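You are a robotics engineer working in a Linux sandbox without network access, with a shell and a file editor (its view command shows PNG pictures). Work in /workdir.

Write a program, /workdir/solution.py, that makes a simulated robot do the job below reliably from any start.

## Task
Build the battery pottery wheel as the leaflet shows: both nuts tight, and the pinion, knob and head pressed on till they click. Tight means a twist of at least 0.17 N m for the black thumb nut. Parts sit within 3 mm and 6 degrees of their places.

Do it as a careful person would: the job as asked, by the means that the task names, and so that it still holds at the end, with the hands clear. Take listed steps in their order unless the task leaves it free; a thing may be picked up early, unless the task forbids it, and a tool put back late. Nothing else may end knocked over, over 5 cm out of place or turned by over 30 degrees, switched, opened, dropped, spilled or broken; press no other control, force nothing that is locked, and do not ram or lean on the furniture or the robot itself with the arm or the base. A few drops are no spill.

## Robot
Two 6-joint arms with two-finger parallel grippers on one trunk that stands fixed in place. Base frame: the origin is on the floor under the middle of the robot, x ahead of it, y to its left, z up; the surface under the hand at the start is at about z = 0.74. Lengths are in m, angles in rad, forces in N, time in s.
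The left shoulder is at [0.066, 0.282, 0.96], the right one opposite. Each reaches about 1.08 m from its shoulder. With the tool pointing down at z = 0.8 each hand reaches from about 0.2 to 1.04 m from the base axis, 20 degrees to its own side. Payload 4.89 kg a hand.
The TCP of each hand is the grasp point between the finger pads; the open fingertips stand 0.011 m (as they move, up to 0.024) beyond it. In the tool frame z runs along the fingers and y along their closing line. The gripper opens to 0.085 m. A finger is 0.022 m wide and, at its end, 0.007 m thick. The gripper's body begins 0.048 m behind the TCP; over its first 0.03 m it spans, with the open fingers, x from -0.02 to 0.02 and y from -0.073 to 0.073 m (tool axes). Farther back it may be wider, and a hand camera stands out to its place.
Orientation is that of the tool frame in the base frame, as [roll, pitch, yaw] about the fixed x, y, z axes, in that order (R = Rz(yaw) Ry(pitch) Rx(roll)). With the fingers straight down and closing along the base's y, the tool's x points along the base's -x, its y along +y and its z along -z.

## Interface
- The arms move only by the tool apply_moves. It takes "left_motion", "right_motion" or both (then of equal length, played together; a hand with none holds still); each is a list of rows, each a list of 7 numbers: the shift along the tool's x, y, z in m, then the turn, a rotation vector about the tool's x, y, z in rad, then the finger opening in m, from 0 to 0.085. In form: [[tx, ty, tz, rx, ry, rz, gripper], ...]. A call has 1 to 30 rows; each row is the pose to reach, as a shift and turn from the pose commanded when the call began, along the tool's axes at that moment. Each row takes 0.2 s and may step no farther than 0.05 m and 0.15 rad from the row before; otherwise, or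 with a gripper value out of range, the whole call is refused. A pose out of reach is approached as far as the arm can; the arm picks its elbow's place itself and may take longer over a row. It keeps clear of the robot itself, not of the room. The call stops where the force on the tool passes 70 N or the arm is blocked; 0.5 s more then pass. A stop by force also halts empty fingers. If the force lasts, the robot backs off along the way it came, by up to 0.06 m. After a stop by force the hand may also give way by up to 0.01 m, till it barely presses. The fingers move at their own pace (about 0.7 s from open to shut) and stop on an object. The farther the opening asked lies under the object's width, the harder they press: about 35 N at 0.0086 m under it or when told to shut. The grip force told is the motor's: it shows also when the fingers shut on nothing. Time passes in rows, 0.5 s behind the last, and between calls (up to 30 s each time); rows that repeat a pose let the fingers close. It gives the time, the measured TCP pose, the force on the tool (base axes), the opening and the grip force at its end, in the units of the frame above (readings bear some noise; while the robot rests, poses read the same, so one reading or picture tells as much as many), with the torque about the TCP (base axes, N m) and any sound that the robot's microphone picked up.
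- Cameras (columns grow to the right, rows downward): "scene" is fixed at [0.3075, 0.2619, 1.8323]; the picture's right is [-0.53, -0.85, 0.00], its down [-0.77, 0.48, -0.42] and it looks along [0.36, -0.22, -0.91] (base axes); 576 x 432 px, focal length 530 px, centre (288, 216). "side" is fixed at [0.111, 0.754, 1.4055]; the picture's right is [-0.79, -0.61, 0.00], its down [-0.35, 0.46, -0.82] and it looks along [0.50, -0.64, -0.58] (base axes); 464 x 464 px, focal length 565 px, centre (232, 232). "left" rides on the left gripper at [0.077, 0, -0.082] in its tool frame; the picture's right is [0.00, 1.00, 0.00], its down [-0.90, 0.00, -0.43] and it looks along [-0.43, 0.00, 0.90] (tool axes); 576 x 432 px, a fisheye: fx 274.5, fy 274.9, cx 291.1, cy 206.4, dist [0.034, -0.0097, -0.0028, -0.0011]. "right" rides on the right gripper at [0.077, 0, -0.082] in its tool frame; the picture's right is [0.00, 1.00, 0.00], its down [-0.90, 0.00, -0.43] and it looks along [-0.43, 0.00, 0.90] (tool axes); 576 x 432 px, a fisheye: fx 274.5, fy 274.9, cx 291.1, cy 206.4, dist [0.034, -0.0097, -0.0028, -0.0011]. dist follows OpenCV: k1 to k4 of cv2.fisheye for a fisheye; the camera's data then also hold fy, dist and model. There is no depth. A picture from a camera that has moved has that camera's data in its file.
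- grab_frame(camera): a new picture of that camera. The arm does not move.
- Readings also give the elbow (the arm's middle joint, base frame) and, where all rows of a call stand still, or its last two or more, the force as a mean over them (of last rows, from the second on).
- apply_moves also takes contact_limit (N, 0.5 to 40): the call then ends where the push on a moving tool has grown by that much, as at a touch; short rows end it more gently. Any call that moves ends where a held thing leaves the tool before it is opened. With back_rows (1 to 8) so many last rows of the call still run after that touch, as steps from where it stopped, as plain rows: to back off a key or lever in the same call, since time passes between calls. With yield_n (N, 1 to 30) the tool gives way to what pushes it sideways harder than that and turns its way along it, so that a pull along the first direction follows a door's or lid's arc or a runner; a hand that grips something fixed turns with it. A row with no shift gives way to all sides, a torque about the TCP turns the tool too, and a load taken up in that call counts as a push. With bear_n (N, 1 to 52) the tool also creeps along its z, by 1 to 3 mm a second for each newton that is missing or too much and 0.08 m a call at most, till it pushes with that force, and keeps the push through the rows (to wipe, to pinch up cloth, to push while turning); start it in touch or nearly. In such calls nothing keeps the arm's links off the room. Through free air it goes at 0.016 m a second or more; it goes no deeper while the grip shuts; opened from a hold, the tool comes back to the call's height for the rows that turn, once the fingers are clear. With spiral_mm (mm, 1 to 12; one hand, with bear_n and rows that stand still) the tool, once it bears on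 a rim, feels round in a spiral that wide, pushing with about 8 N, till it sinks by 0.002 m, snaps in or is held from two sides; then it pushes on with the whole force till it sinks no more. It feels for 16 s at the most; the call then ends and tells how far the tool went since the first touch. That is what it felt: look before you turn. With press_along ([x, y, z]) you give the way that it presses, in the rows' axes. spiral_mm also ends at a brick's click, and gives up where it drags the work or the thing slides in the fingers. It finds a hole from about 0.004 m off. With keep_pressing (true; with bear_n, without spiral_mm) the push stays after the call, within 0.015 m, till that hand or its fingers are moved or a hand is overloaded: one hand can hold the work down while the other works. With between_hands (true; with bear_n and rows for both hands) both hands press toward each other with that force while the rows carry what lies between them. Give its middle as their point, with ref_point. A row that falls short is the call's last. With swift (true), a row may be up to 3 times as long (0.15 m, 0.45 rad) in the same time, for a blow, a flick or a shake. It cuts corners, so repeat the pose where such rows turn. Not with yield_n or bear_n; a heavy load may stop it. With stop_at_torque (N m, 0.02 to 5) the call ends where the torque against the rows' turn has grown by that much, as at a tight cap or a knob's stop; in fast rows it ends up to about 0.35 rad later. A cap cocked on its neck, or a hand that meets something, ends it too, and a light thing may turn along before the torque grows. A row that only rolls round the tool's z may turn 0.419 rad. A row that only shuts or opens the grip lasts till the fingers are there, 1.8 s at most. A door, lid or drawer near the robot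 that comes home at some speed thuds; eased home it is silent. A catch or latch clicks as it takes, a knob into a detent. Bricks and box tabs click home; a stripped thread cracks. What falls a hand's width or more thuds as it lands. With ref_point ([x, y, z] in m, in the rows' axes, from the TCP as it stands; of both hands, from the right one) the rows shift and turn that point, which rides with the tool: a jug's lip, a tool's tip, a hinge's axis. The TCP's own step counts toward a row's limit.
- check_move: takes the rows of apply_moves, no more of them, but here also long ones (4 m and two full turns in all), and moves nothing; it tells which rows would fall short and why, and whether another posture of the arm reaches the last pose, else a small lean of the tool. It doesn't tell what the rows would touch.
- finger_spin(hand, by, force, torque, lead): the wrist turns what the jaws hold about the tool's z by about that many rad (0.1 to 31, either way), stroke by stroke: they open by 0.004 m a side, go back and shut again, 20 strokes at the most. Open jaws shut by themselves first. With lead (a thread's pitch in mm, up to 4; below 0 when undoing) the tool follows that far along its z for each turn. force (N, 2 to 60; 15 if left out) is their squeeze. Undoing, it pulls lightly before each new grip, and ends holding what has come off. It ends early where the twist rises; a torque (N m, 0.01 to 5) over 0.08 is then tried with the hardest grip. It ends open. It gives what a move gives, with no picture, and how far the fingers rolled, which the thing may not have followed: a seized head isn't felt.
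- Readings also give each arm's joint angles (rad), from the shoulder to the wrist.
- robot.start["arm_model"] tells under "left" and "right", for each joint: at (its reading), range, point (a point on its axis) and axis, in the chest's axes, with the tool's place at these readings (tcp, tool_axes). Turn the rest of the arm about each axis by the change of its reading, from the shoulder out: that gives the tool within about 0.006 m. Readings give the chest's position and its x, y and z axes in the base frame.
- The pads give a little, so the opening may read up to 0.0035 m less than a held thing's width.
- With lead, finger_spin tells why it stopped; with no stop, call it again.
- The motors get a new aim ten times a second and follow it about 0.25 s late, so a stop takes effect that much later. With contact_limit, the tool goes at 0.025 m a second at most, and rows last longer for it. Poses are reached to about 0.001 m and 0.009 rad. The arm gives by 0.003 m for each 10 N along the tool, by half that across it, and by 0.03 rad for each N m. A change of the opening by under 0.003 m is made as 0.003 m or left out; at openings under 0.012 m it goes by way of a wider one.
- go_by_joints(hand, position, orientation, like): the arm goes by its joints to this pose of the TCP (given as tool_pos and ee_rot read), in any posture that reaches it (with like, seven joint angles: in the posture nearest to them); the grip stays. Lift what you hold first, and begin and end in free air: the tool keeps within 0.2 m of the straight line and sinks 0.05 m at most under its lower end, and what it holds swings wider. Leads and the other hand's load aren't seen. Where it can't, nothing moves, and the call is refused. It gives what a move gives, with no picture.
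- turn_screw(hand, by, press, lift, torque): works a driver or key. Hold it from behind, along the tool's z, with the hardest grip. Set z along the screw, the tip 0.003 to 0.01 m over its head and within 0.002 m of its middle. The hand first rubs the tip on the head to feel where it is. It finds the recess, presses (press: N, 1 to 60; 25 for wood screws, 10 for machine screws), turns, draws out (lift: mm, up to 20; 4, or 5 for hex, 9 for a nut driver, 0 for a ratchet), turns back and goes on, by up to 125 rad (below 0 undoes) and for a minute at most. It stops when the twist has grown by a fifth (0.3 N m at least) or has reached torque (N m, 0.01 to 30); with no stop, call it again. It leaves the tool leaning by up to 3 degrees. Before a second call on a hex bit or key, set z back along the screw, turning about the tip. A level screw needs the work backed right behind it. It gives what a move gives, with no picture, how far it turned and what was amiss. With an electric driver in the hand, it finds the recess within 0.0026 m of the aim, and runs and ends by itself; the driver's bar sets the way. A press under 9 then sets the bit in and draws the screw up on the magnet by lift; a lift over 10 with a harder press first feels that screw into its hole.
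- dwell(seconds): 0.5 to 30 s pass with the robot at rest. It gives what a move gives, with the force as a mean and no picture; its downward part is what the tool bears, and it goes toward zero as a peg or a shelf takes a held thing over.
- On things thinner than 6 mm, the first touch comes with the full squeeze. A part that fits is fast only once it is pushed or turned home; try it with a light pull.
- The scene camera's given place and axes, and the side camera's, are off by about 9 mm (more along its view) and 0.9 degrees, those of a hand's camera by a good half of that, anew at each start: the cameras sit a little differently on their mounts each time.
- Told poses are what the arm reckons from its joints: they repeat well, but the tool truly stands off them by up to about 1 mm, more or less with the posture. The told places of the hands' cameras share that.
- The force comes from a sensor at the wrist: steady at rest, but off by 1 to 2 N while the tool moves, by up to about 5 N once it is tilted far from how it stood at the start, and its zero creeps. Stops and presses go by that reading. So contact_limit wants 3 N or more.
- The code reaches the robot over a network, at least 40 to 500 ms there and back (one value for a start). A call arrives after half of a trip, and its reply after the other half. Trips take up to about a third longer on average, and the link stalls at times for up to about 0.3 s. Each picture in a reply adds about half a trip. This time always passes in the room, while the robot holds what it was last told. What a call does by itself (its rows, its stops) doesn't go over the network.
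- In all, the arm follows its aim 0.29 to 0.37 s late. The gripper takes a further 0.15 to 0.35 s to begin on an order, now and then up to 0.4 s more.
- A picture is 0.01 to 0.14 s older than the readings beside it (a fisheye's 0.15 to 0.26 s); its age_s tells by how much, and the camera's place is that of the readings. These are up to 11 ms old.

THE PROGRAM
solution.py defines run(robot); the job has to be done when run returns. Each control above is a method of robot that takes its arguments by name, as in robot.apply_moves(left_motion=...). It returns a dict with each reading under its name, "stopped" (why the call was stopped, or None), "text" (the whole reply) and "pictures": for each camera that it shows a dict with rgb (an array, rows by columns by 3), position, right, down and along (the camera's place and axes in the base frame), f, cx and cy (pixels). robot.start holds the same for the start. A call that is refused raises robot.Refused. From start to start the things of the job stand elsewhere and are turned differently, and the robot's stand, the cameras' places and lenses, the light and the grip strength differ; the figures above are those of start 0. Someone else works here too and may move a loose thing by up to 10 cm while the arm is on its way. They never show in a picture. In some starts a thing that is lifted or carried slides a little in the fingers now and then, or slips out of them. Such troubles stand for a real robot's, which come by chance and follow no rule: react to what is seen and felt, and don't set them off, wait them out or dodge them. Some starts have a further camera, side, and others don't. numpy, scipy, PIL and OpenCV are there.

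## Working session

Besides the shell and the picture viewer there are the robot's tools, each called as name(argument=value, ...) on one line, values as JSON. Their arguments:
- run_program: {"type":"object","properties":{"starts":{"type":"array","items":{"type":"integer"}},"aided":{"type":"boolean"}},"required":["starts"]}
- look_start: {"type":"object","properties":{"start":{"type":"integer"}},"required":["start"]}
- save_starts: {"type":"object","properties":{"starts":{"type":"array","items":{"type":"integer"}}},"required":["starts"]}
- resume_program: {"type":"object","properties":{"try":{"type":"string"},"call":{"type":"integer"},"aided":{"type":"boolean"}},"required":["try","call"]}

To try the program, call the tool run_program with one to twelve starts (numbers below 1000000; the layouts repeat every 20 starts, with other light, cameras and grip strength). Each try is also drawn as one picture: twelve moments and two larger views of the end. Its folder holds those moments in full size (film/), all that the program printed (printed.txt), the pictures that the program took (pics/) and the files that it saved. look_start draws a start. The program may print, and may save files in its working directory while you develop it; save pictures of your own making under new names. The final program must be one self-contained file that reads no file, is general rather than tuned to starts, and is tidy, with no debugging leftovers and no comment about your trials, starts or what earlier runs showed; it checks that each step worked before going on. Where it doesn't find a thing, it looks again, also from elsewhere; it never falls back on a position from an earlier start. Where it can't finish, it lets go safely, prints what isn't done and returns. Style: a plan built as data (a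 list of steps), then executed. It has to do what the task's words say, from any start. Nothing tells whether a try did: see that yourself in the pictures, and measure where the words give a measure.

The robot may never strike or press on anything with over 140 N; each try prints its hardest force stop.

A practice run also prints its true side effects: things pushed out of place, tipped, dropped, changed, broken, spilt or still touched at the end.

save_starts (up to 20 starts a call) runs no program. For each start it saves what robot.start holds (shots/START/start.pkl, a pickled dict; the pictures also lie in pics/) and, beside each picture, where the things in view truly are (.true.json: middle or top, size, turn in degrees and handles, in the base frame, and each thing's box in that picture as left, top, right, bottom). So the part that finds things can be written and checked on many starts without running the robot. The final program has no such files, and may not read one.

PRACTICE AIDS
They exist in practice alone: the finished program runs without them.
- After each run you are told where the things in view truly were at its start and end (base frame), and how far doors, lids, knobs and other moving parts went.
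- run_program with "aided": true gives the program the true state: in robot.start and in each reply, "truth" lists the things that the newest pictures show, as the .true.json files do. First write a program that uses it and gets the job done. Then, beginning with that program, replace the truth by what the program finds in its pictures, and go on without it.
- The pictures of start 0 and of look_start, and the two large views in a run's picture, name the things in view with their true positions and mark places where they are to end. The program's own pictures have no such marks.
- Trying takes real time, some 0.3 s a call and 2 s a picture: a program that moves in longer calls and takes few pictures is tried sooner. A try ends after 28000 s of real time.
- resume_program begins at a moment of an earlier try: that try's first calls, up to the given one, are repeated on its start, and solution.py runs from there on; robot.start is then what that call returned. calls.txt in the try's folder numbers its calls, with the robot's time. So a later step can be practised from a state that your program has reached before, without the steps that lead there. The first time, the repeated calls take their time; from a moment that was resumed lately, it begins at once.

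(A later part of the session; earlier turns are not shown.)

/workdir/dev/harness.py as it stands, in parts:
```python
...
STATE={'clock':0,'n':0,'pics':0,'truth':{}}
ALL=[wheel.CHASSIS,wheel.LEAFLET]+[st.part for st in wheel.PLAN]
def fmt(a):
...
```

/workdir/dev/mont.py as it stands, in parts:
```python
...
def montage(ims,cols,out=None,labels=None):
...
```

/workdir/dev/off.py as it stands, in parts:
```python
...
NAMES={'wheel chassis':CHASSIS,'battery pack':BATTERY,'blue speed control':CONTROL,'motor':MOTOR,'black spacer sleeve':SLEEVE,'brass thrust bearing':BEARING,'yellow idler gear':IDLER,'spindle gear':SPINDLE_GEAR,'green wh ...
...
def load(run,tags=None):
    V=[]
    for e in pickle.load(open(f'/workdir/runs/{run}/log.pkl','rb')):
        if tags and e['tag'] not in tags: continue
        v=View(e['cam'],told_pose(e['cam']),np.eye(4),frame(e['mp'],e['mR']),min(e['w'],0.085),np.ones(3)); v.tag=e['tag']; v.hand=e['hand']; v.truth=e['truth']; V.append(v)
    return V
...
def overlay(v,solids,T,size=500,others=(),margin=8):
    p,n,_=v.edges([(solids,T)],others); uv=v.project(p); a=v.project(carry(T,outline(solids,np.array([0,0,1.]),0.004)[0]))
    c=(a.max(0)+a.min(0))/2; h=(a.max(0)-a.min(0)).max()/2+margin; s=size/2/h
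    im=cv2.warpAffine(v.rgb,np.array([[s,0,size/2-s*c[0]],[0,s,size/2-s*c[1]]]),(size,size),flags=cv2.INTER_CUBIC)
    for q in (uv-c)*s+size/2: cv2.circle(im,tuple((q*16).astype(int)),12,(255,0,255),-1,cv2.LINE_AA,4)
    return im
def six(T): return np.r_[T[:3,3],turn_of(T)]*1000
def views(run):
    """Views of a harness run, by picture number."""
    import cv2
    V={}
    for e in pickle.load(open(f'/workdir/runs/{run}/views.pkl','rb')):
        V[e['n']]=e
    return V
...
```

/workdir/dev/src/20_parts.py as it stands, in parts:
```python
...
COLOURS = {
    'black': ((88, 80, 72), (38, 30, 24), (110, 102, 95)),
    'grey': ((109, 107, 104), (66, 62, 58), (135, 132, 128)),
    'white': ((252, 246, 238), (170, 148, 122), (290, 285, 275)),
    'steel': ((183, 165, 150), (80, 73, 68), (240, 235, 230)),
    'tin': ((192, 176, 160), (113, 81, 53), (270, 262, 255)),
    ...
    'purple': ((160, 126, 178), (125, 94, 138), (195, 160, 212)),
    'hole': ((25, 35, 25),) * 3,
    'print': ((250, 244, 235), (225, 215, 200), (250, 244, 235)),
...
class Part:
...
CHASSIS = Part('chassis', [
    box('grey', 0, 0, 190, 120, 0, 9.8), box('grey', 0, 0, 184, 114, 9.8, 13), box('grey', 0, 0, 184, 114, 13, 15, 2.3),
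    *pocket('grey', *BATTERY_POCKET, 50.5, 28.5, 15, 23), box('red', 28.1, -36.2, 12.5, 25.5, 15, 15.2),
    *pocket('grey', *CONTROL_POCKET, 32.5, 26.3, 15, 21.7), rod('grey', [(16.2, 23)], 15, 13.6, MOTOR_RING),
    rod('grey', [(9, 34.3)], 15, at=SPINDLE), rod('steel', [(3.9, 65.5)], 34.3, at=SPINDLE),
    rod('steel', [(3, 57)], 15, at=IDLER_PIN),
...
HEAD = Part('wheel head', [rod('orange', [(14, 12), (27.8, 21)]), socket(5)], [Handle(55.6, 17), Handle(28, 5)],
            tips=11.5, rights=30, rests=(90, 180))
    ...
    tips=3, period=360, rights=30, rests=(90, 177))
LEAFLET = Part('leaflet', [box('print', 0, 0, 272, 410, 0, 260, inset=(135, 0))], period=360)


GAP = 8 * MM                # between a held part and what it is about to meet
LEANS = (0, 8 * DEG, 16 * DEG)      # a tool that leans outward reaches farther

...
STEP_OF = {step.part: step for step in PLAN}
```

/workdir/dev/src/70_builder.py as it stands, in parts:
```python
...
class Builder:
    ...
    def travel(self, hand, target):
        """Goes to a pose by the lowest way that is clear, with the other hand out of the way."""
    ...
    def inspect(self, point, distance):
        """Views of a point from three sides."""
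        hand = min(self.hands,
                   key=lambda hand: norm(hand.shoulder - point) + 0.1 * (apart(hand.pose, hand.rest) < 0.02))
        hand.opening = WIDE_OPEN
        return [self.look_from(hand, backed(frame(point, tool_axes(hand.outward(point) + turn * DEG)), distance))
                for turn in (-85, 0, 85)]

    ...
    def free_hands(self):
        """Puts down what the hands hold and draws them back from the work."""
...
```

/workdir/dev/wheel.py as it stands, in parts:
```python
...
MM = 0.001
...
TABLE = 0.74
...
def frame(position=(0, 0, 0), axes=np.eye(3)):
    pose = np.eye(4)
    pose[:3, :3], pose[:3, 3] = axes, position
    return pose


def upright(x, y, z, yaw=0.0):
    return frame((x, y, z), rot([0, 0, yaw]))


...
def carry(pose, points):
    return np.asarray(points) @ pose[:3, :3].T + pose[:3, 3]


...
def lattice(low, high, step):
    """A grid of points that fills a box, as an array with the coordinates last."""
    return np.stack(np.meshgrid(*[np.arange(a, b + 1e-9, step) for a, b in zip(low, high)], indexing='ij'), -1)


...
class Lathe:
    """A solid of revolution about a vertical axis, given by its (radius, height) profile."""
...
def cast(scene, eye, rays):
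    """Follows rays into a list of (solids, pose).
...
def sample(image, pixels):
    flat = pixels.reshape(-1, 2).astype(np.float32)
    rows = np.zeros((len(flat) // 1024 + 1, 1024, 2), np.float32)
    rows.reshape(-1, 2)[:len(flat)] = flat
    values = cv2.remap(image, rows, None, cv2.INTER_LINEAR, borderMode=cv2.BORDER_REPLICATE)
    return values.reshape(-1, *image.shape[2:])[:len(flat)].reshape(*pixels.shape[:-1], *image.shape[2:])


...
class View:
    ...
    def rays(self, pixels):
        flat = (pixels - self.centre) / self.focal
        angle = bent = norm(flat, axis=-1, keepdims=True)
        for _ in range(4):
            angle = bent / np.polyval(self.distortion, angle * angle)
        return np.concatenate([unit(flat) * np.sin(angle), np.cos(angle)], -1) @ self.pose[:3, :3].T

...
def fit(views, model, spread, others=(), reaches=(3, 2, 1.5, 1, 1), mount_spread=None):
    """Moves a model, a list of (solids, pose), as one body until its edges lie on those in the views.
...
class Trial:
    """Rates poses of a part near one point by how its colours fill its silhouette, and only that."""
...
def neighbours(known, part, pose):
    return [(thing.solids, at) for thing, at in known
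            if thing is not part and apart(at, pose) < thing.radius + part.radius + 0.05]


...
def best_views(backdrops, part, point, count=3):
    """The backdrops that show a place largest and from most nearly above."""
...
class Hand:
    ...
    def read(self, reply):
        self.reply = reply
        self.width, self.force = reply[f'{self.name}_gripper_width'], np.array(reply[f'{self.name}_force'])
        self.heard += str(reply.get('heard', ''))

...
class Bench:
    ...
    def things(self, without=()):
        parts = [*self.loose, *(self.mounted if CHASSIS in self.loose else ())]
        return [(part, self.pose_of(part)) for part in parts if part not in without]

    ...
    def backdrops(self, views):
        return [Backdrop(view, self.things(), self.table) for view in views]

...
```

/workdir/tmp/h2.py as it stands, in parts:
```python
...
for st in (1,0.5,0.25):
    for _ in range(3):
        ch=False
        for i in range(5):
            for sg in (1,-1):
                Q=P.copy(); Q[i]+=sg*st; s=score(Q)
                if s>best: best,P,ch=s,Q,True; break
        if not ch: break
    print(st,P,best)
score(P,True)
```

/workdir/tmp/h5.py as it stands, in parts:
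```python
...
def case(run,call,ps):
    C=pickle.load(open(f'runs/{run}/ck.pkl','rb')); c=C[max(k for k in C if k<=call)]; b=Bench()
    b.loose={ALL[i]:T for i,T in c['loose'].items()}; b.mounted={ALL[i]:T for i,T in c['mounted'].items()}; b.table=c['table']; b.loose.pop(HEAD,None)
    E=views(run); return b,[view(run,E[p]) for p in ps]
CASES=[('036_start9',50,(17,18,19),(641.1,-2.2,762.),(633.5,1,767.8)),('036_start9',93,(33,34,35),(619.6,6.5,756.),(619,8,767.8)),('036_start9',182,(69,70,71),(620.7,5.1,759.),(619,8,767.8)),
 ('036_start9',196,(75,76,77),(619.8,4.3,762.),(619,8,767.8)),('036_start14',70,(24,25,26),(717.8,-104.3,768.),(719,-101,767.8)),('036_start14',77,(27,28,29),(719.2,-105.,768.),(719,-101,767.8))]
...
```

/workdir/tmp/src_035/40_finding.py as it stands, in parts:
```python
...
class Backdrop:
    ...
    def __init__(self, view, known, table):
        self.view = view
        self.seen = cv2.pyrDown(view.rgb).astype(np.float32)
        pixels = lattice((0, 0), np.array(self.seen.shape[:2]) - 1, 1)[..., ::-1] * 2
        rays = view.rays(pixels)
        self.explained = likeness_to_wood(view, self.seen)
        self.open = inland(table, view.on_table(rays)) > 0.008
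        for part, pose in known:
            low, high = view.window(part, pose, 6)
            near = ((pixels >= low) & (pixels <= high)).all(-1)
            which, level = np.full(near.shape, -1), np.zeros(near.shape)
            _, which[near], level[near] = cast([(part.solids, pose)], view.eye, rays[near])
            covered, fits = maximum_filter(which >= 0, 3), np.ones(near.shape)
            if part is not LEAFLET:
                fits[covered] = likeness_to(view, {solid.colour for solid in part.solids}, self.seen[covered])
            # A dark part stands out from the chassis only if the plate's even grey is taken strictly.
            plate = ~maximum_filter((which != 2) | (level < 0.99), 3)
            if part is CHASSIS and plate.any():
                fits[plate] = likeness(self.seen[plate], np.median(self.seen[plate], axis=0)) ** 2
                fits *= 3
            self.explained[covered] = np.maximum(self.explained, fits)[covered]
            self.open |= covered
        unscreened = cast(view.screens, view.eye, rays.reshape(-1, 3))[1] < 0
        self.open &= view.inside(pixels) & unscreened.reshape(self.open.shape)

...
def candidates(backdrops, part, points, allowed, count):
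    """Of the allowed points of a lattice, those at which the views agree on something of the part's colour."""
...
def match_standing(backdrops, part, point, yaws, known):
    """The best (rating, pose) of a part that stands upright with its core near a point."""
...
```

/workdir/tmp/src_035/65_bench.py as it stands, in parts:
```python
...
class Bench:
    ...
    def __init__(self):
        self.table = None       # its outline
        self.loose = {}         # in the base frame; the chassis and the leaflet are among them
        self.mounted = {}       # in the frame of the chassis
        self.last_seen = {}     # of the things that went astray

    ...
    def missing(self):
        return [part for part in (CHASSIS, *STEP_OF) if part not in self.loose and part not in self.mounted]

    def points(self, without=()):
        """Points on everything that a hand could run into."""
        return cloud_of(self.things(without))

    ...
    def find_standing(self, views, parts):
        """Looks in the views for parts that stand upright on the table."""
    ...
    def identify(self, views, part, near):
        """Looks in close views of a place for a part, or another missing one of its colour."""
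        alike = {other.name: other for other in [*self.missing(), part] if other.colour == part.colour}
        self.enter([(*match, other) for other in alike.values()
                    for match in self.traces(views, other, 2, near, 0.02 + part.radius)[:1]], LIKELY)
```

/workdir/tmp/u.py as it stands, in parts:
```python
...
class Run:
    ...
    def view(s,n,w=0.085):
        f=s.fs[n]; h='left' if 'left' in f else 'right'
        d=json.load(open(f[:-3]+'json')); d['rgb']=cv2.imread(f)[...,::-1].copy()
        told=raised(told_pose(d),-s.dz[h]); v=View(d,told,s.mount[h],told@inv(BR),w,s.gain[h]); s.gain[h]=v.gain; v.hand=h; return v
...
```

View /workdir/tmp/a.png

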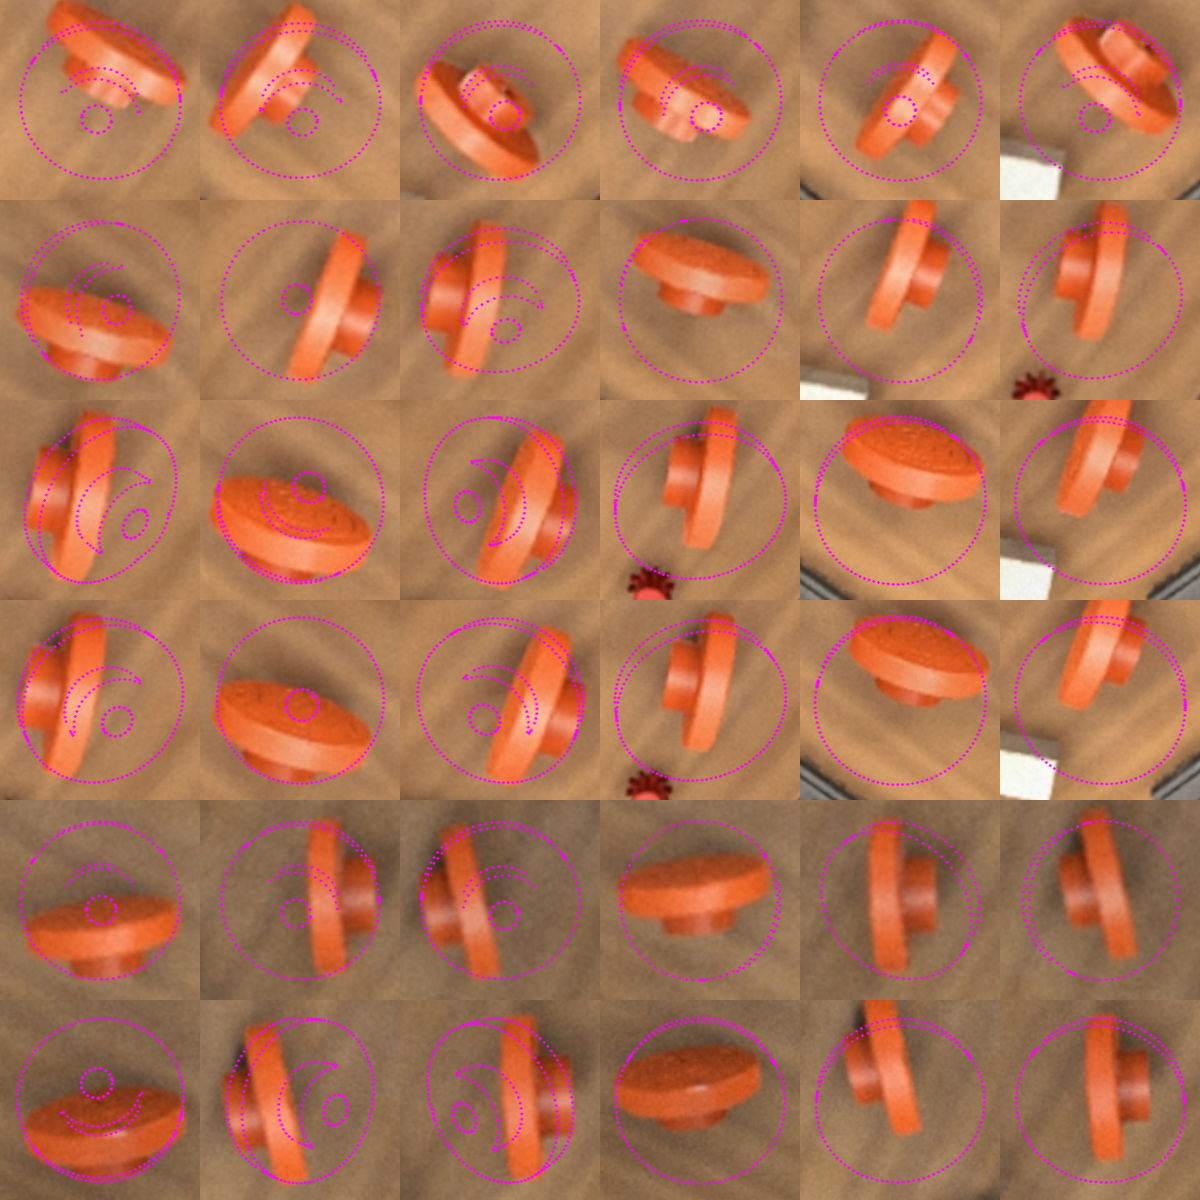

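```bash
cd /workdir && cat dev/cases.py | head -50; cat tmp/c2.py; python - <<'E'
import sys; sys.path.insert(0,'/workdir/tmp')
from h5 import *
for run,call,ps,pt,true in CASES[::2]:
    b,V=case(run,call,ps); pt=np.array(pt)*MM; known=b.things(); bd=b.backdrops(V)
    t=Trial(best_views(bd,HEAD,pt),HEAD,pt,neighbours(known,HEAD,frame(pt)))
    print([np.percentile(p[3][0],[10,50,75,90,97]).round(2) for p in t.patches])
ims=[]
for run,ns in (('036_start14',('117_right','119_right','121_right','131_right')),('036_start9',('144_right','168_right','079_right','077_right'))):
    ims+=[cv2.resize(cv2.imread(f'runs/{run}/pics/{n}.png')[...,::-1],(320,240),interpolation=cv2.INTER_AREA) for n in ns]
montage(ims,4,'tmp/a.png')
E
```

```text
"""Offline cases: the state after each drop, with the views that followed."""
import re,pickle,glob
import off, harness, wheel
from off import *
ALL=harness.ALL
def bench_from(run,call):
    CK=pickle.load(open(f'/workdir/runs/{run}/ck.pkl','rb')); c=CK[max(k for k in CK if k<=call)]; b=Bench()
    b.loose={ALL[i]:T for i,T in c['loose'].items()}; b.mounted={ALL[i]:T for i,T in c['mounted'].items()}; b.table=c['table']
    return b,c
def drops(run):
    out=[]
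    for l in open(f'/workdir/runs/{run}/notes.txt'):
        m=re.match(r'\[(\d+) \d+s p(\d+)\] DROP ([a-z ]+) \d',l)
        if m: out.append((run,int(m[1]),int(m[2]),m[3]))
    return out
def case(run,call,pic,name):
    b,c=bench_from(run,call); part=next(st.part for st in PLAN if st.part.name==name and st.part in b.loose); del b.loose[part]
    return b,part
_E={}
def vs(run,ns):
    E=_E.setdefault(run,views(run)); return [view(run,E[n]) for n in ns]
def truth(V,part,b=None):
    ts=[t for v in V for t in v.truth or [] if NAMES.get(t['name']) is part or 'nut' in t['name'] and 'nut' in part.name]
    if b and 'nut' in part.name: ts=[t for t in ts if all(norm(carry(T,p.middle)-t['centre'])>0.008 for p,T in b.things() if 'nut' in p.name)]
    return ts[-1] if ts else None
def crop(v,point,radius,size=200):
    c=v.project(np.array(point)); h=radius*v.focal[0]/norm(v.eye-point); s=size/2/h
    return cv2.warpAffine(v.rgb,np.array([[s,0,size/2-s*c[0]],[0,s,size/2-s*c[1]]]),(size,size),flags=cv2.INTER_CUBIC)
import sys; sys.path.insert(0,'/workdir/dev')
from cases import *
import multiprocessing as mp
def one(c):
    run,call,pic,name=c; wheel.note=lambda *a,**k:None
    b,part=case(*c); V=vs(run,range(pic+1,pic+4)); t=truth(V,part,b); t0=time.process_time()
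    near=np.mean([v.tool[:2,3] for v in V],0)
    M=b.traces(V,part,5,near,0.2)
    def d(M): return ' | '.join(f'{r:.2f} t{np.degrees(lean_of(T)):.0f} e{norm(carry(T,part.middle)-t["centre"])*1000 if t else -1:.0f}'+(f' y{np.degrees(wrap(yaw_of(T)-np.radians(t["yaw"]),part.period*DEG)):.0f}' if part.keyed and t and lean_of(T)<0.7 else '') for r,T in M[:2])
    s=f'{run[1:3]}.{run.split("start")[1]} p{pic} {name[-8:]} true t{t and t.get("tilt")} z{(t["centre"][2]-TABLE)*1000 if t else 0:.0f}: far {d(M)}'
    V2=vs(run,range(pic+4,pic+7)); aim=np.mean([v.tool[:2,3] for v in V2],0)
    if t and norm(aim-t['centre'][:2])<0.02: s+='  near '+d(b.traces(V2,part,2,aim,0.02+part.radius)[:1])
    return s+f' {time.process_time()-t0:.0f}s'
if __name__=='__main__':
    cs=[c for r in sorted(glob.glob('/workdir/runs/'+sys.argv[1])) for c in drops(r.split('/')[-1]) if len(sys.argv)<3 or any(k in c[3] for k in sys.argv[2:])]
    with mp.Pool(2) as P:
        for s in P.imap(one,cs): print(s,flush=True)
[array([0.35, 0.43, 0.45, 0.5 , 0.96]), array([0.01, 0.43, 0.45, 0.48, 0.91]), array([0.02, 0.42, 0.46, 0.54, 0.95])]
[array([0.38, 0.42, 0.45, 0.5 , 0.96]), array([0.36, 0.43, 0.46, 0.69, 0.96]), array([0.21, 0.41, 0.44, 0.48, 0.96])]
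[array([0.34, 0.37, 0.39, 0.45, 0.96]), array([0.33, 0.38, 0.39, 0.42, 0.94]), array([0.34, 0.38, 0.4 , 0.42, 0.94])]
```

View /workdir/tmp/a.png

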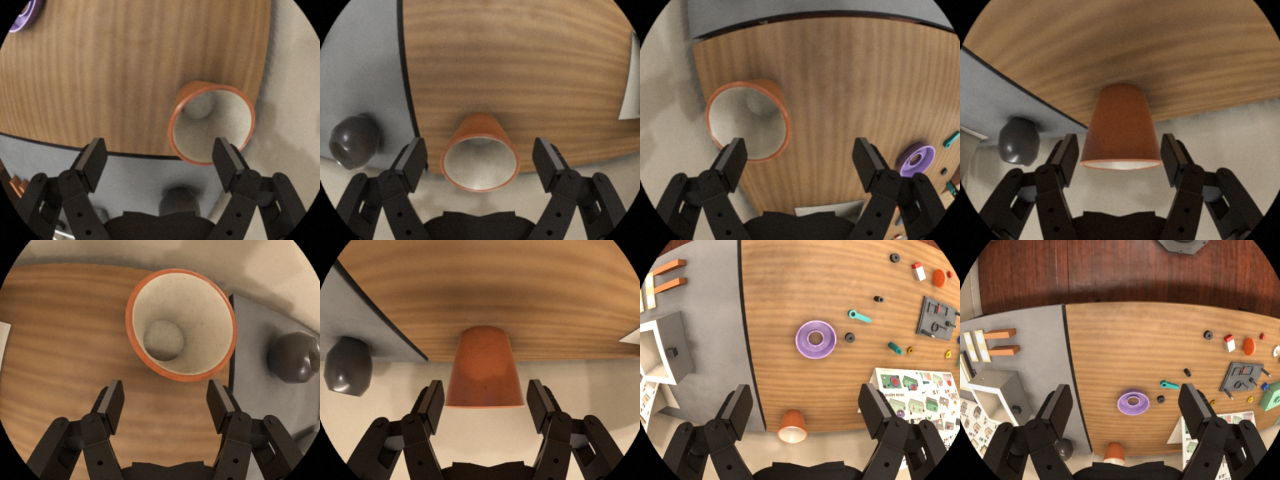

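```bash
cd /workdir && cat > tmp/p1.py <<'E'
import sys; sys.path.insert(0,'/workdir/tmp')
from h5 import *
wheel.COLOURS['clay']=((215,130,80),(140,70,35),(235,160,110)); wheel.COLOURS['glaze']=((190,175,150),(190,172,145),(235,225,205))
def pot(r0,r1,h,w=4): return Part('pot',[Lathe('clay',[(0,0),(r0,0),(r1,h),(r1-w,h)]),Lathe('glaze',[(r1-w,h),(r0-w,6),(0,6)])])
S=[('036_start14',(38,39,40,41,53,54,55),(1.04,-.45)),('036_start9',(45,47,49,54),(1.13,-.45))]
VV=[[view(r,E[p]) for E in [views(r)] for p in ps] for r,ps,_ in S]
T0=[upright(*xy,TABLE,0) for _,_,xy in S]
def score(P,show=False,wide=False):
    p=pot(*P); out=[]; ims=[]
    for i,V in enumerate(VV):
        T,s=fit(V,[(p.solids,T0[i])],[0.02,0.02,0,0,0,0],reaches=(40,30,20,12,8)*wide+(5,3,2,1.5,1)); out.append(s)
        if show:
            T0[i]=T; print(six(T)[:3],round(s,3)); ims+=[overlay(v,p.solids,T,250,margin=25) for v in V]
    if show: montage(ims,5,'tmp/a.png')
    return np.mean(out)
P=np.array([28,42,85,4.]); best=score(P,True,True)
for st in (4,2,1):
    for _ in range(4):
        ch=False
        for i in range(4):
            for sg in (1,-1):
                Q=P.copy(); Q[i]+=sg*st*(0.25 if i==3 else 1); s=score(Q)
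                if s>best: best,P,ch=s,Q,True; break
        if not ch: break
    print(st,P,best); score(P,True,True)
p=pot(*P)
for T,V in zip(T0,VV):
  for v in V:
    px=lattice((0,0),(575,431),3).reshape(-1,2); d,w,l=cast([(p.solids,T),*v.screens],v.eye,v.rays(px)); c=sample(v.rgb,px)/v.gain
    print([np.median(c[m],0).round() if m.sum()>10 else None for m in ((w==0)&(l<0.5),(w==0)&(l>0.9),(w==1)&(l<0.5),(w==1)&(l>0.9))])
E
time python tmp/p1.py
```

```text
[1017.5  -441.69  740.  ] 0.061
[1115.05 -438.18  740.  ] 0.089
4 [32. 46. 89.  3.] 0.2356550909323593
[1022.22 -440.69  740.  ] 0.146
[1120.5 -439.   740. ] 0.328
2 [32.  46.  89.   2.5] 0.247869850980048
[1022.61 -440.65  740.  ] 0.163
[1120.71 -439.25  740.  ] 0.333
1 [33.   46.   89.    2.75] 0.2650082874774595
[1022.56 -440.77  740.  ] 0.156
[1120.62 -439.12  740.  ] 0.372
[array([169.,  99.,  56.]), array([177., 111.,  76.]), array([147., 124.,  96.]), array([123., 108.,  86.])]
[array([154.,  86.,  47.]), array([172., 121.,  93.]), array([154., 134., 109.]), array([111.,  99.,  83.])]
[array([157.,  93.,  51.]), array([180., 114.,  74.]), array([157., 132., 103.]), array([127., 110.,  88.])]
[array([138.,  71.,  37.]), array([152.,  84.,  55.]), array([256., 225., 201.]), None]
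[array([164.,  95.,  53.]), array([195., 112.,  72.]), array([143., 121.,  92.]), array([122., 107.,  84.])]
[array([146.,  81.,  43.]), array([155.,  91.,  58.]), array([146., 126., 100.]), array([140., 118.,  95.])]
[array([155.,  92.,  50.]), array([181., 102.,  66.]), array([154., 131., 101.]), array([123., 105.,  84.])]
[array([159.,  82.,  42.]), None, None, None]
[None, array([210., 118.,  69.]), array([208., 178., 140.]), array([161., 138., 110.])]
[array([164.,  84.,  43.]), array([227., 141.,  97.]), array([201., 171., 139.]), None]
[array([151.,  80.,  48.]), None, None, None]/workdir/dev/wheel.py:249: RuntimeWarning: invalid value encountered in multiply
  points.append(eye + (rays * depth[:, None])[np.isfinite(depth)])

real	0m12.109s
user	0m12.029s
sys	0m0.160s
```

View /workdir/tmp/a.png

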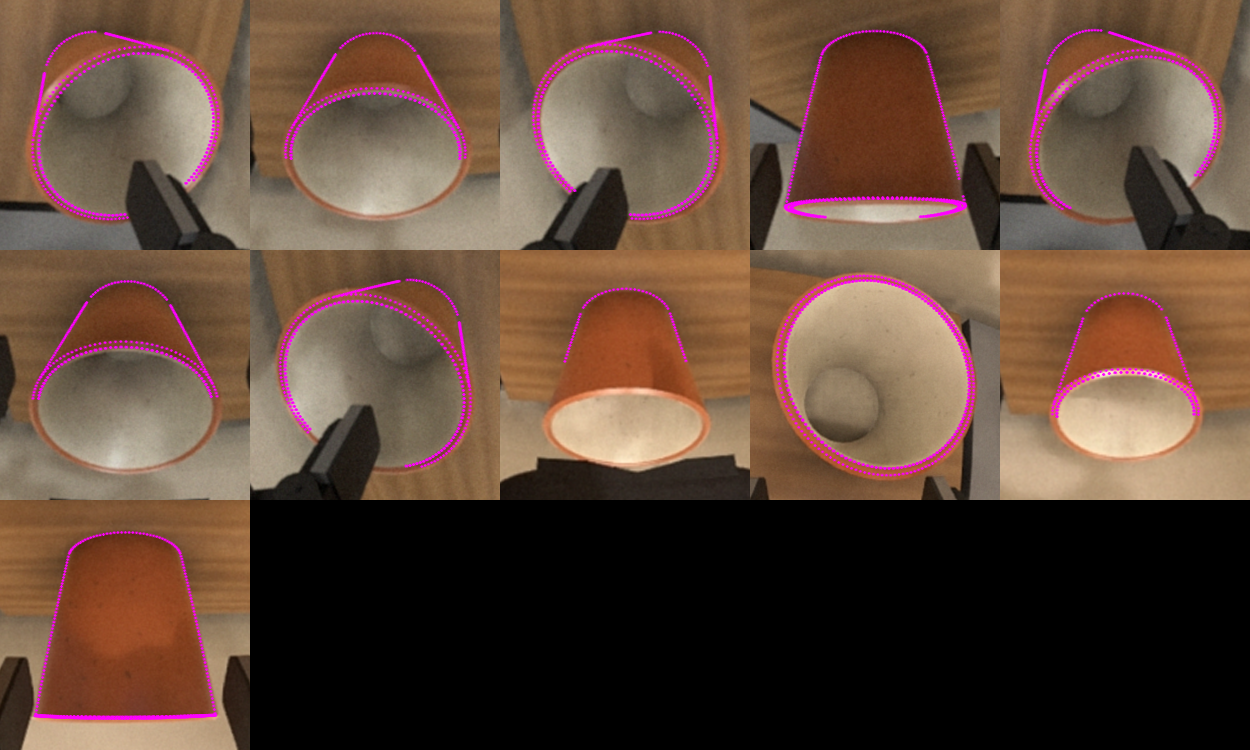

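```bash
cd /workdir && sed -n 238,255p dev/wheel.py; grep -n -B3 -A8 "^COLOURS" dev/src/*.py | head -20; sed -n 95,150p dev/src/70_builder.py; sed -n 98,168p dev/src/65_bench.py; grep -n -A28 "^class Trial" dev/src/40_finding.py; grep -n -A12 "def stand_back" dev/src/70_builder.py
```

```text
def surface(solids, step):
    """Points on the edges and all over the outside of the solids."""
    edges = outline(solids, np.array([0, 0, 2.0]), step)[0]
    low, high, points = edges.min(0), edges.max(0), [edges]
    points += [gear.rim * (1, 1, z / Gear.LEVEL)
               for gear in solids if isinstance(gear, Gear) for z in (0, Gear.THICKNESS)]
    for direction in np.r_[np.eye(3), -np.eye(3)]:
        eye = (low + high) / 2 + 5 * direction
        rays = unit(lattice(low, np.where(direction, low, high), step).reshape(-1, 3) - eye)
        depth = cast([(solids, np.eye(4))], eye, rays)[0]
        points.append(eye + (rays * depth[:, None])[np.isfinite(depth)])
    return np.concatenate(points)


def outline(solids, eye, step):
    """Points on the edges of the solids, and the edges' directions there."""
    curves = [curve for solid in solids for curve in solid.curves(eye, step)]
dev/src/20_parts.py-2-
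dev/src/20_parts.py-3-# How each material looks on a level face, on a wall and in glare, where the table looks like WOOD.
dev/src/20_parts.py-4-WOOD = np.array([176, 130, 89])
dev/src/20_parts.py:5:COLOURS = {
dev/src/20_parts.py-6-    'black': ((88, 80, 72), (38, 30, 24), (110, 102, 95)),
dev/src/20_parts.py-7-    'grey': ((109, 107, 104), (66, 62, 58), (135, 132, 128)),
dev/src/20_parts.py-8-    'white': ((252, 246, 238), (170, 148, 122), (290, 285, 275)),
dev/src/20_parts.py-9-    'steel': ((183, 165, 150), (80, 73, 68), (240, 235, 230)),
dev/src/20_parts.py-10-    'tin': ((192, 176, 160), (113, 81, 53), (270, 262, 255)),
dev/src/20_parts.py-11-    'brass': ((220, 168, 64), (105, 60, 8), (265, 265, 205)),
dev/src/20_parts.py-12-    'red': ((240, 84, 72), (135, 35, 25), (290, 125, 110)),
dev/src/20_parts.py-13-    'orange': ((250, 130, 72), (165, 66, 24), (265, 180, 130)),
        """Calibrates both cameras and finds everything on the table."""
        bench, views = self.bench, []
        for hand in self.hands:
            for attempt in range(3):
                own = self.sweep(hand, 0.03 * attempt)
                bench.table = table_outline(views + own)
                bench.loose.pop(CHASSIS, None)
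                bench.find_standing(own, [part for part in (CHASSIS, LEAFLET) if part not in bench.loose])
                if CHASSIS in bench.loose and self.attempt(self.calibrate, hand, own):
                    break
            else:
                raise Hopeless('the chassis was not found')
            views += own
        bench.table = table_outline(views)
        bench.loose.pop(LEAFLET, None)
        bench.find_standing(views, [LEAFLET])
        for _ in range(2):
            bench.find_standing(views, bench.missing())
        self.attempt(self.track_down, views)

    def hunt(self, views, near):
        """Takes a close look at each trace of a missing part that the views show."""
        bench = self.bench
        if CHASSIS not in bench.loose:
            bench.find_standing(views, [CHASSIS])
        for part in bench.missing() if CHASSIS in bench.loose else ():
            for rating, pose in bench.traces(views, part, 3, near, 0.2)[:2] if part not in bench.loose else ():
                if rating > LIKELY / 3 and part not in bench.loose:
                    point = carry(pose, part.core)
                    bench.identify(self.inspect(point, 0.085 + part.radius), part, point[:2])
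                    bench.enter([(rating, pose, part)], 2 * LIKELY)

    def track_down(self, views, near=None):
        """Looks for what is missing, and for what the views show to have left its place."""
        self.hunt(views, near)
        if self.bench.forget_gone(views):
            self.hunt(views, near)

    def search(self, step):
        """Looks all over the table and on the wheel, from several places if need be, for what a step needs."""
        bench, part = self.bench, step.part
        for attempt in range(5):
            wanted = [thing for thing in (CHASSIS, part) if thing not in bench.loose]
            if not wanted:
                return
            if attempt == 4:
                raise Hopeless(f'the {wanted[0].name} was not found')
            if attempt == 1 and CHASSIS in bench.loose:
                middle = bench.loose[CHASSIS][:3, 3]
                views = self.inspect(middle, 0.17)
                self.track_down(views, middle[:2])
                if CHASSIS in bench.loose and part not in bench.loose:
                    if (pose := bench.sight_seated(views, step, bench.seat(step))) is not None:
                        bench.loose[part] = pose
            else:
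                self.track_down([view for hand in self.hands for view in self.sweep(hand, 0.02 * attempt)])

    def forget_gone(self, views):
        """Strikes out the loose things whose places these views show to be empty; tells whether there were any."""
        gone = []
        for part, pose in self.loose.items():
            others = neighbours(self.loose.items(), part, pose) if part is CHASSIS else self.around(part, pose)
            good = [view for view in views if view.shows(carry(pose, part.cloud[::5]), others).mean() > 0.85
                    and unit(view.eye - pose[:3, 3])[2] > 0.7]
            if not good or part is LEAFLET or part is CHASSIS and COVER in self.missing():
                continue
            least = SURE / 2 if standing(pose) else LIKELY / 4
            if not (self.sight_wheel(good) if part is CHASSIS else self.sight(good, part, 0.003)[0] > least):
                note('gone', part.name)
                gone.append(part)
        for part in gone:
            del self.loose[part]
        return bool(gone)

    def enter(self, matches, least):
        """Enters the good ones among (rating, pose, part), each part and each place once."""
        for rating, pose, part in sorted(matches, key=lambda match: -match[0]):
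            taken = any(norm(carry(at, thing.middle) - carry(pose, part.middle)) < 9 * MM
                        for thing, at in self.loose.items() if thing.colour == part.colour)
            if rating > least and part not in self.loose and not taken:
                reversed_ = part.reversible and pose[:3, 2] @ self.last_seen.get(part, pose)[:3, 2] < -0.5
                self.loose[part] = part.overturned(pose) if reversed_ else pose
                note('found', part.name, rating, self.loose[part])

    def find_standing(self, views, parts):
        """Looks in the views for parts that stand upright on the table."""
        known, backdrops, matches = self.things(), self.backdrops(views), []
        for part in parts:
            shown = COVER if part is CHASSIS and COVER in self.mounted else part
            within = np.eye(4) if shown is part else self.mounted[shown]
            level = TABLE + within[2, 3] + shown.core[2]
            if part is LEAFLET:
                points, yaws = lattice((0.95, -0.2, level), (1.1, 0.2, level), 0.15).reshape(-1, 3), [0]
            else:
                step = max(3 * MM, part.radius / 12)
                grid = self.grid((*self.table.min(0), level), (*self.table.max(0), level), step)
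                points = candidates(backdrops, shown, *grid, 3 if part.radius > 0.04 else 6)
                yaws = np.arange(0, part.period, 20) * DEG if part.keyed else [0]
            for point in points:
                rating, pose = match_standing(backdrops, shown, point, yaws, known)
                matches.append((rating, pose @ inv(within), part))
        self.enter(matches, SURE)

    def traces(self, views, part, count, near=None, reach=0.0):
        """(rating, pose) of a part in any pose at the likeliest points round a place or anywhere on the table."""
        known, backdrops = self.things(), self.backdrops(views)
        low, high = (self.table.min(0), self.table.max(0)) if near is None else (near - reach, near + reach)
        step, size = max(3 * MM, part.radius / 10, (high - low).max() / 180), norm(part.high - part.middle)
        points, allowed = self.grid((*low, TABLE + 4 * MM), (*high, TABLE + PILE), step, 3 * MM)
        distance = cKDTree(self.points([LEAFLET])).query(points, distance_upper_bound=size)[0]
        allowed &= (distance > 3 * MM) & (np.minimum(distance, points[..., 2] - TABLE) < size)
        on_wheel = (abs(carry(inv(self.loose[CHASSIS]), points)) < CHASSIS.high + (0, 0, 1)).all(-1)
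        points = [point for region in (on_wheel, ~on_wheel)
                  for point in candidates(backdrops, part, points, allowed & region, count)]
        matches = [match_fallen(backdrops, part, point, known) for point in points]
        note('traces', part.name, *[x for point, match in zip(points, matches) for x in (point * 1000, match[0])])
        return sorted(matches, key=lambda match: -match[0])

    def identify(self, views, part, near):
        """Looks in close views of a place for a part, or another missing one of its colour."""
        alike = {other.name: other for other in [*self.missing(), part] if other.colour == part.colour}
        self.enter([(*match, other) for other in alike.values()
                    for match in self.traces(views, other, 2, near, 0.02 + part.radius)[:1]], LIKELY)


81:class Trial:
82-    """Rates poses of a part near one point by how its colours fill its silhouette, and only that."""
83-
84-    def __init__(self, backdrops, part, point, others):
85-        self.part, self.patches = part, []
86-        reach = norm(part.high - part.middle) * 1.2 + 10 * MM
87-        for backdrop in backdrops:
88-            view = backdrop.view
89-            radius = reach * view.focal[0] / norm(point - view.eye)
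90-            patch = lattice((-radius, -radius), (radius, radius), max(1, radius / 22))
91-            pixels = view.project(point) + patch.reshape(-1, 2)
92-            pixels = pixels[view.inside(pixels) & (sample(backdrop.open.astype(np.float32), pixels / 2) > 0.9)]
93-            rays, seen = view.rays(pixels), sample(view.rgb.astype(np.float32), pixels)
94-            explained = sample(backdrop.explained.astype(np.float32), pixels / 2)
95-            fits = {colour: likeness_to(view, [colour], seen) for colour in {s.colour for s in part.solids}}
96-            chances = np.array([fits[s.colour] / (fits[s.colour] + explained + 0.03) for s in part.solids])
97-            self.patches.append((view.eye, rays, cast(others, view.eye, rays)[0], chances))
98-
99-    def gain(self, pose):
100-        total = 0
101-        for eye, rays, hidden_beyond, chances in self.patches:
102-            depth, which, _ = cast([(self.part.solids, pose)], eye, rays)
103-            shown = np.flatnonzero(depth < hidden_beyond)
104-            total += (chances[which[shown], shown] - 0.3).sum()
105-        return total
106-
107-    def climb(self, pose, steps):
108-        """Improves a pose by shifts and by turns about the part's middle, in ever smaller steps."""
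109-        best, middle = self.gain(pose), frame(self.part.middle)
510:    def stand_back(self):
511-        try:
512-            self.free_hands()
513-            for hand in self.hands:
514-                self.travel(hand, hand.rest)
515-        except (Trouble, self.robot.Refused) as reason:
516-            print(f'The hands could not be cleared: {reason}')
517-
518-
519-def run(robot):
520-    builder = Builder(robot)
521-    try:
522-        builder.survey()
```

```bash
cd /workdir && python - <<'E'
import re
def sub(f,a,b,n=1):
    p='dev/src/'+f; s=open(p).read(); assert s.count(a)>=1,(f,a); s=s.replace(a,b) if n==0 else s.replace(a,b,n); open(p,'w').write(s)
import glob
f=[x for x in glob.glob('dev/src/*.py') if 'def surface' in open(x).read()][0].split('/')[-1]
sub(f,"points.append(eye + (rays * depth[:, None])[np.isfinite(depth)])","points.append(eye + rays[depth < np.inf] * depth[depth < np.inf, None])")
sub('20_parts.py',"    'hole': (","    'clay': ((200, 120, 78), (158, 85, 45), (230, 150, 105)),\n    'glaze': ((160, 140, 112), (205, 180, 148), (240, 225, 205)),\n    'hole': (")
sub('20_parts.py',"inset=(135, 0))], period=360)\n","""inset=(135, 0))], period=360)
POT = Part('pot', [Lathe('clay', [(0, 0), (33, 0), (47.5, 89), (43.5, 89)]),
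                   Lathe('glaze', [(43.5, 89), (29, 6), (0, 6)])])
SCENERY = LEAFLET, POT      # things on the table that are only to be kept clear of
""")
sub('40_finding.py',"if part is not LEAFLET:","if part not in SCENERY:")
sub('40_finding.py',"""            self.patches.append((view.eye, rays, cast(others, view.eye, rays)[0], chances))""",
"""            ordinary = np.median(chances, axis=1, keepdims=True) if len(rays) else 0    # the wood is almost orange
            merits = chances - np.clip(ordinary + 0.15, 0.3, 0.6)
            self.patches.append((view.eye, rays, cast(others, view.eye, rays)[0], merits))""")
sub('40_finding.py',"for eye, rays, hidden_beyond, chances in self.patches:","for eye, rays, hidden_beyond, merits in self.patches:")
sub('40_finding.py',"total += (chances[which[shown], shown] - 0.3).sum()","total += merits[which[shown], shown].sum()")
sub('65_bench.py',"if not good or part is LEAFLET or","if not good or part in SCENERY or")
sub('65_bench.py',"cKDTree(self.points([LEAFLET]))","cKDTree(self.points(SCENERY))")
sub('65_bench.py',"the chassis and the leaflet are among them","the chassis and the scenery are among them")
E
sed -i 's/ALL=\[wheel.CHASSIS,wheel.LEAFLET\]+\[st.part for st in wheel.PLAN\]/ALL=[wheel.CHASSIS,wheel.LEAFLET]+[st.part for st in wheel.PLAN]+[wheel.POT]/' dev/harness.py
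sh dev/build.sh
cat > tmp/p2.py <<'E'
import sys; sys.path.insert(0,'/workdir/tmp')
from u import *
from multiprocessing import Pool
def go(run):
    R=Run(run); b=R.bench; V=[R.view(n) for n in list(R.fs)[:14]]; t0=time.process_time()
    b.find_standing(V,[LEAFLET]); known,bd=b.things(),b.backdrops(V); level=TABLE+POT.core[2]
    grid=b.grid((*b.table.min(0),level),(*b.table.max(0),level),4*MM)
    m=[(pt,*match_standing(bd,POT,pt,[0],known)) for pt in candidates(bd,POT,*grid,3)]
    return f'{run} table {b.table.max(0)[0]:.2f} {b.table.min(0)[1]:.2f} '+' | '.join(f'{pt[:2]} {r:.3f} {T[:2,3]*1000}' for pt,r,T in m)+f' {time.process_time()-t0:.0f}s'
with Pool(2) as P:
    for l in P.imap(go,[f'035_start{s}' for s in sys.argv[1:]]): print(l,flush=True)
E
time python tmp/p2.py 80 81 82 83 84 85 86 87 2>&1 | tail -20
```

```text
035_start80 table 1.11 -0.55 [ 0.76 -0.15] 0.000 [ 791.08 -146.59] | [ 0.99 -0.43] 0.407 [1021.15 -441.78] | [0.46 0.11] 0.000 [400.91 109.28] 4s
035_start81 table 1.19 -0.45 [0.85 0.04] 0.000 [886.39  35.27] | [ 1.09 -0.35] 0.302 [1118.38 -338.67] | [0.61 0.14] 0.000 [568.33 195.99] 4s
035_start82 table 1.18 -0.65 [ 0.61 -0.23] 0.000 [ 613.79 -224.4 ] | [ 1.05 -0.55] 0.333 [1068.71 -542.72] | [ 1.03 -0.54] 0.331 [1068.88 -542.69] 4s
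035_start83 table 1.18 -0.54 [ 0.84 -0.04] 0.000 [889.25 -16.91] | [0.84 0.1 ] 0.000 [878.4  121.47] | [0.6  0.12] 0.000 [601.73 115.66] 5s
035_start84 table 1.18 -0.50 [ 1.04 -0.39] 0.284 [1070.94 -387.91] | [ 0.63 -0.08] 0.000 [647.78 -71.52] | [0.85 0.28] 0.000 [894.01 287.47] 4s
035_start85 table 1.16 -0.60 [ 0.79 -0.19] 0.000 [ 804.66 -230.87] | [0.74 0.1 ] 0.000 [683.05  89.88] | [ 0.9  -0.13] 0.000 [ 922.38 -135.42] 5s
035_start86 table 1.18 -0.55 [ 0.68 -0.16] 0.000 [ 687.73 -152.93] | [ 1.03 -0.43] 0.314 [1070.95 -439.5 ] | [ 1.05 -0.44] 0.291 [1070.82 -439.68] 5s
035_start87 table 1.23 -0.45 [0.85 0.03] 0.000 [874.36  15.16] | [0.84 0.3 ] 0.000 [895.82 331.3 ] | [ 0.85 -0.14] 0.000 [ 885.42 -180.19] 5s
real	1m20.927s
user	2m36.556s
sys	0m1.431s
```

```bash
cd /workdir && python - <<'E'
def sub(f,a,b):
    p='dev/src/'+f; s=open(p).read(); assert s.count(a)==1,(f,a); open(p,'w').write(s.replace(a,b))
sub('65_bench.py',"3 if part.radius > 0.04 else 6)","3 if part.radius > 0.048 else 6)")
sub('70_builder.py',"""        if CHASSIS not in bench.loose:
            bench.find_standing(views, [CHASSIS])
        for part in bench.missing() if""","""        if wanted := [thing for thing in (CHASSIS, POT) if thing not in bench.loose]:
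            bench.find_standing(views, wanted)
        for part in bench.missing() if""")
sub('70_builder.py',"""                    point = carry(pose, part.core)
                    bench.identify(self.inspect(point, 0.085 + part.radius), part, point[:2])
""","""                    point = carry(pose, part.core)
                    bench.identify(self.inspect(point, 0.085 + part.radius), part, point[:2])
""")
sub('70_builder.py',"""        try:
            self.free_hands()
            for hand in self.hands:
                self.travel(hand, hand.rest)
        except (Trouble, self.robot.Refused) as reason:
            print(f'The hands could not be cleared: {reason}')
""","""        for _ in range(3):
            try:
                self.free_hands()
                for hand in self.hands:
                    self.travel(hand, hand.rest)
                return
            except (Trouble, self.robot.Refused) as trouble:
                reason = trouble
        print(f'The hands could not be cleared: {reason}')
""")
E
sh dev/build.sh; python -c "
import sys; sys.path.insert(0,'dev'); from wheel import *
print([(p.name,round(p.radius*1000,1)) for p in (*STEP_OF,POT) if p.radius>0.035])"
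cat > tmp/p3.py <<'E'
import sys; sys.path.insert(0,'/workdir/tmp')
from u import *
from multiprocessing import Pool
def go(run):
    R=Run(run); b=R.bench; V=[R.view(n) for n in list(R.fs)[:14]]; t0=time.process_time(); found={}
    wheel.note=lambda *a,**k: found.__setitem__(a[1],a[2]) if a[0]=='found' else None
    b.find_standing(V,[LEAFLET])
    for _ in range(2): b.find_standing(V,b.missing())
    b.find_standing(V,[POT]); s=int(run.split('start')[1])%20
    tr=[t for f in glob.glob(f'/workdir/shots/{s}/pics/*.true.json') for t in json.load(open(f))]
    bad=[]
    for p,T in b.loose.items():
        ts=[t for t in tr if NAMES.get(t['name']) is p or 'nut' in t['name'] and 'nut' in p.name]
        if ts:
            e=min(norm(carry(T,p.middle)[:2]-t['centre'][:2]) for t in ts)
            if e>0.004: bad.append((p.name,round(e*1000)))
    return f"{run} missing {[p.name for p in b.missing()]} off {bad} least {min(found.values()):.2f} pot {found.get('pot',0):.2f} {b.loose[POT][:2,3] if POT in b.loose else None} {time.process_time()-t0:.0f}s"
with Pool(2) as P:
    for l in P.imap(go,sys.argv[1:]): print(l,flush=True)
E
time python tmp/p3.py 035_start{83,85,87,88,89,90,91,81} 2>&1 | tail -20
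```

```text
[('cover', np.float64(112.4)), ('slip pan', np.float64(50.0)), ('guide arm', np.float64(55.7)), ('pot', np.float64(47.5))]
"""
Traceback (most recent call last):
  File "/workdir/tmp/p3.py", line 13, in go
    ts=[t for t in tr if NAMES.get(t['name']) is p or 'nut' in t['name'] and 'nut' in p.name]
                                   ~^^^^^^^^
TypeError: string indices must be integers, not 'str'
"""

The above exception was the direct cause of the following exception:

Traceback (most recent call last):
  File "/workdir/tmp/p3.py", line 19, in <module>
    for l in P.imap(go,sys.argv[1:]): print(l,flush=True)
             ~~~~~~^^^^^^^^^^^^^^^^^
TypeError: string indices must be integers, not 'str'
real	0m55.050s
user	1m47.022s
sys	0m1.235s
```

```bash
cd /workdir && sed -i "s/for t in json.load(open(f))\]/for d in [json.load(open(f))] for t in (d if isinstance(d,list) else d['things'])]/" tmp/p3.py && time python tmp/p3.py 035_start{83,85,87,88,89,90,91,81} 2>&1 | tail -20
```

```text
035_start83 missing [] off [] least 0.25 pot 0.00 None 38s
035_start85 missing ['wheel head'] off [] least 0.21 pot 0.00 None 43s
035_start87 missing [] off [] least 0.32 pot 0.00 None 35s
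035_start88 missing [] off [] least 0.32 pot 0.32 [ 1.02 -0.49] 36s
035_start89 missing [] off [] least 0.30 pot 0.00 None 36s
035_start90 missing [] off [] least 0.23 pot 0.35 [ 0.97 -0.34] 33s
035_start91 missing [] off [] least 0.29 pot 0.29 [ 1.07 -0.39] 37s
035_start81 missing [] off [] least 0.20 pot 0.29 [ 1.12 -0.34] 34s
real	3m27.990s
user	6m46.864s
sys	0m3.270s
```

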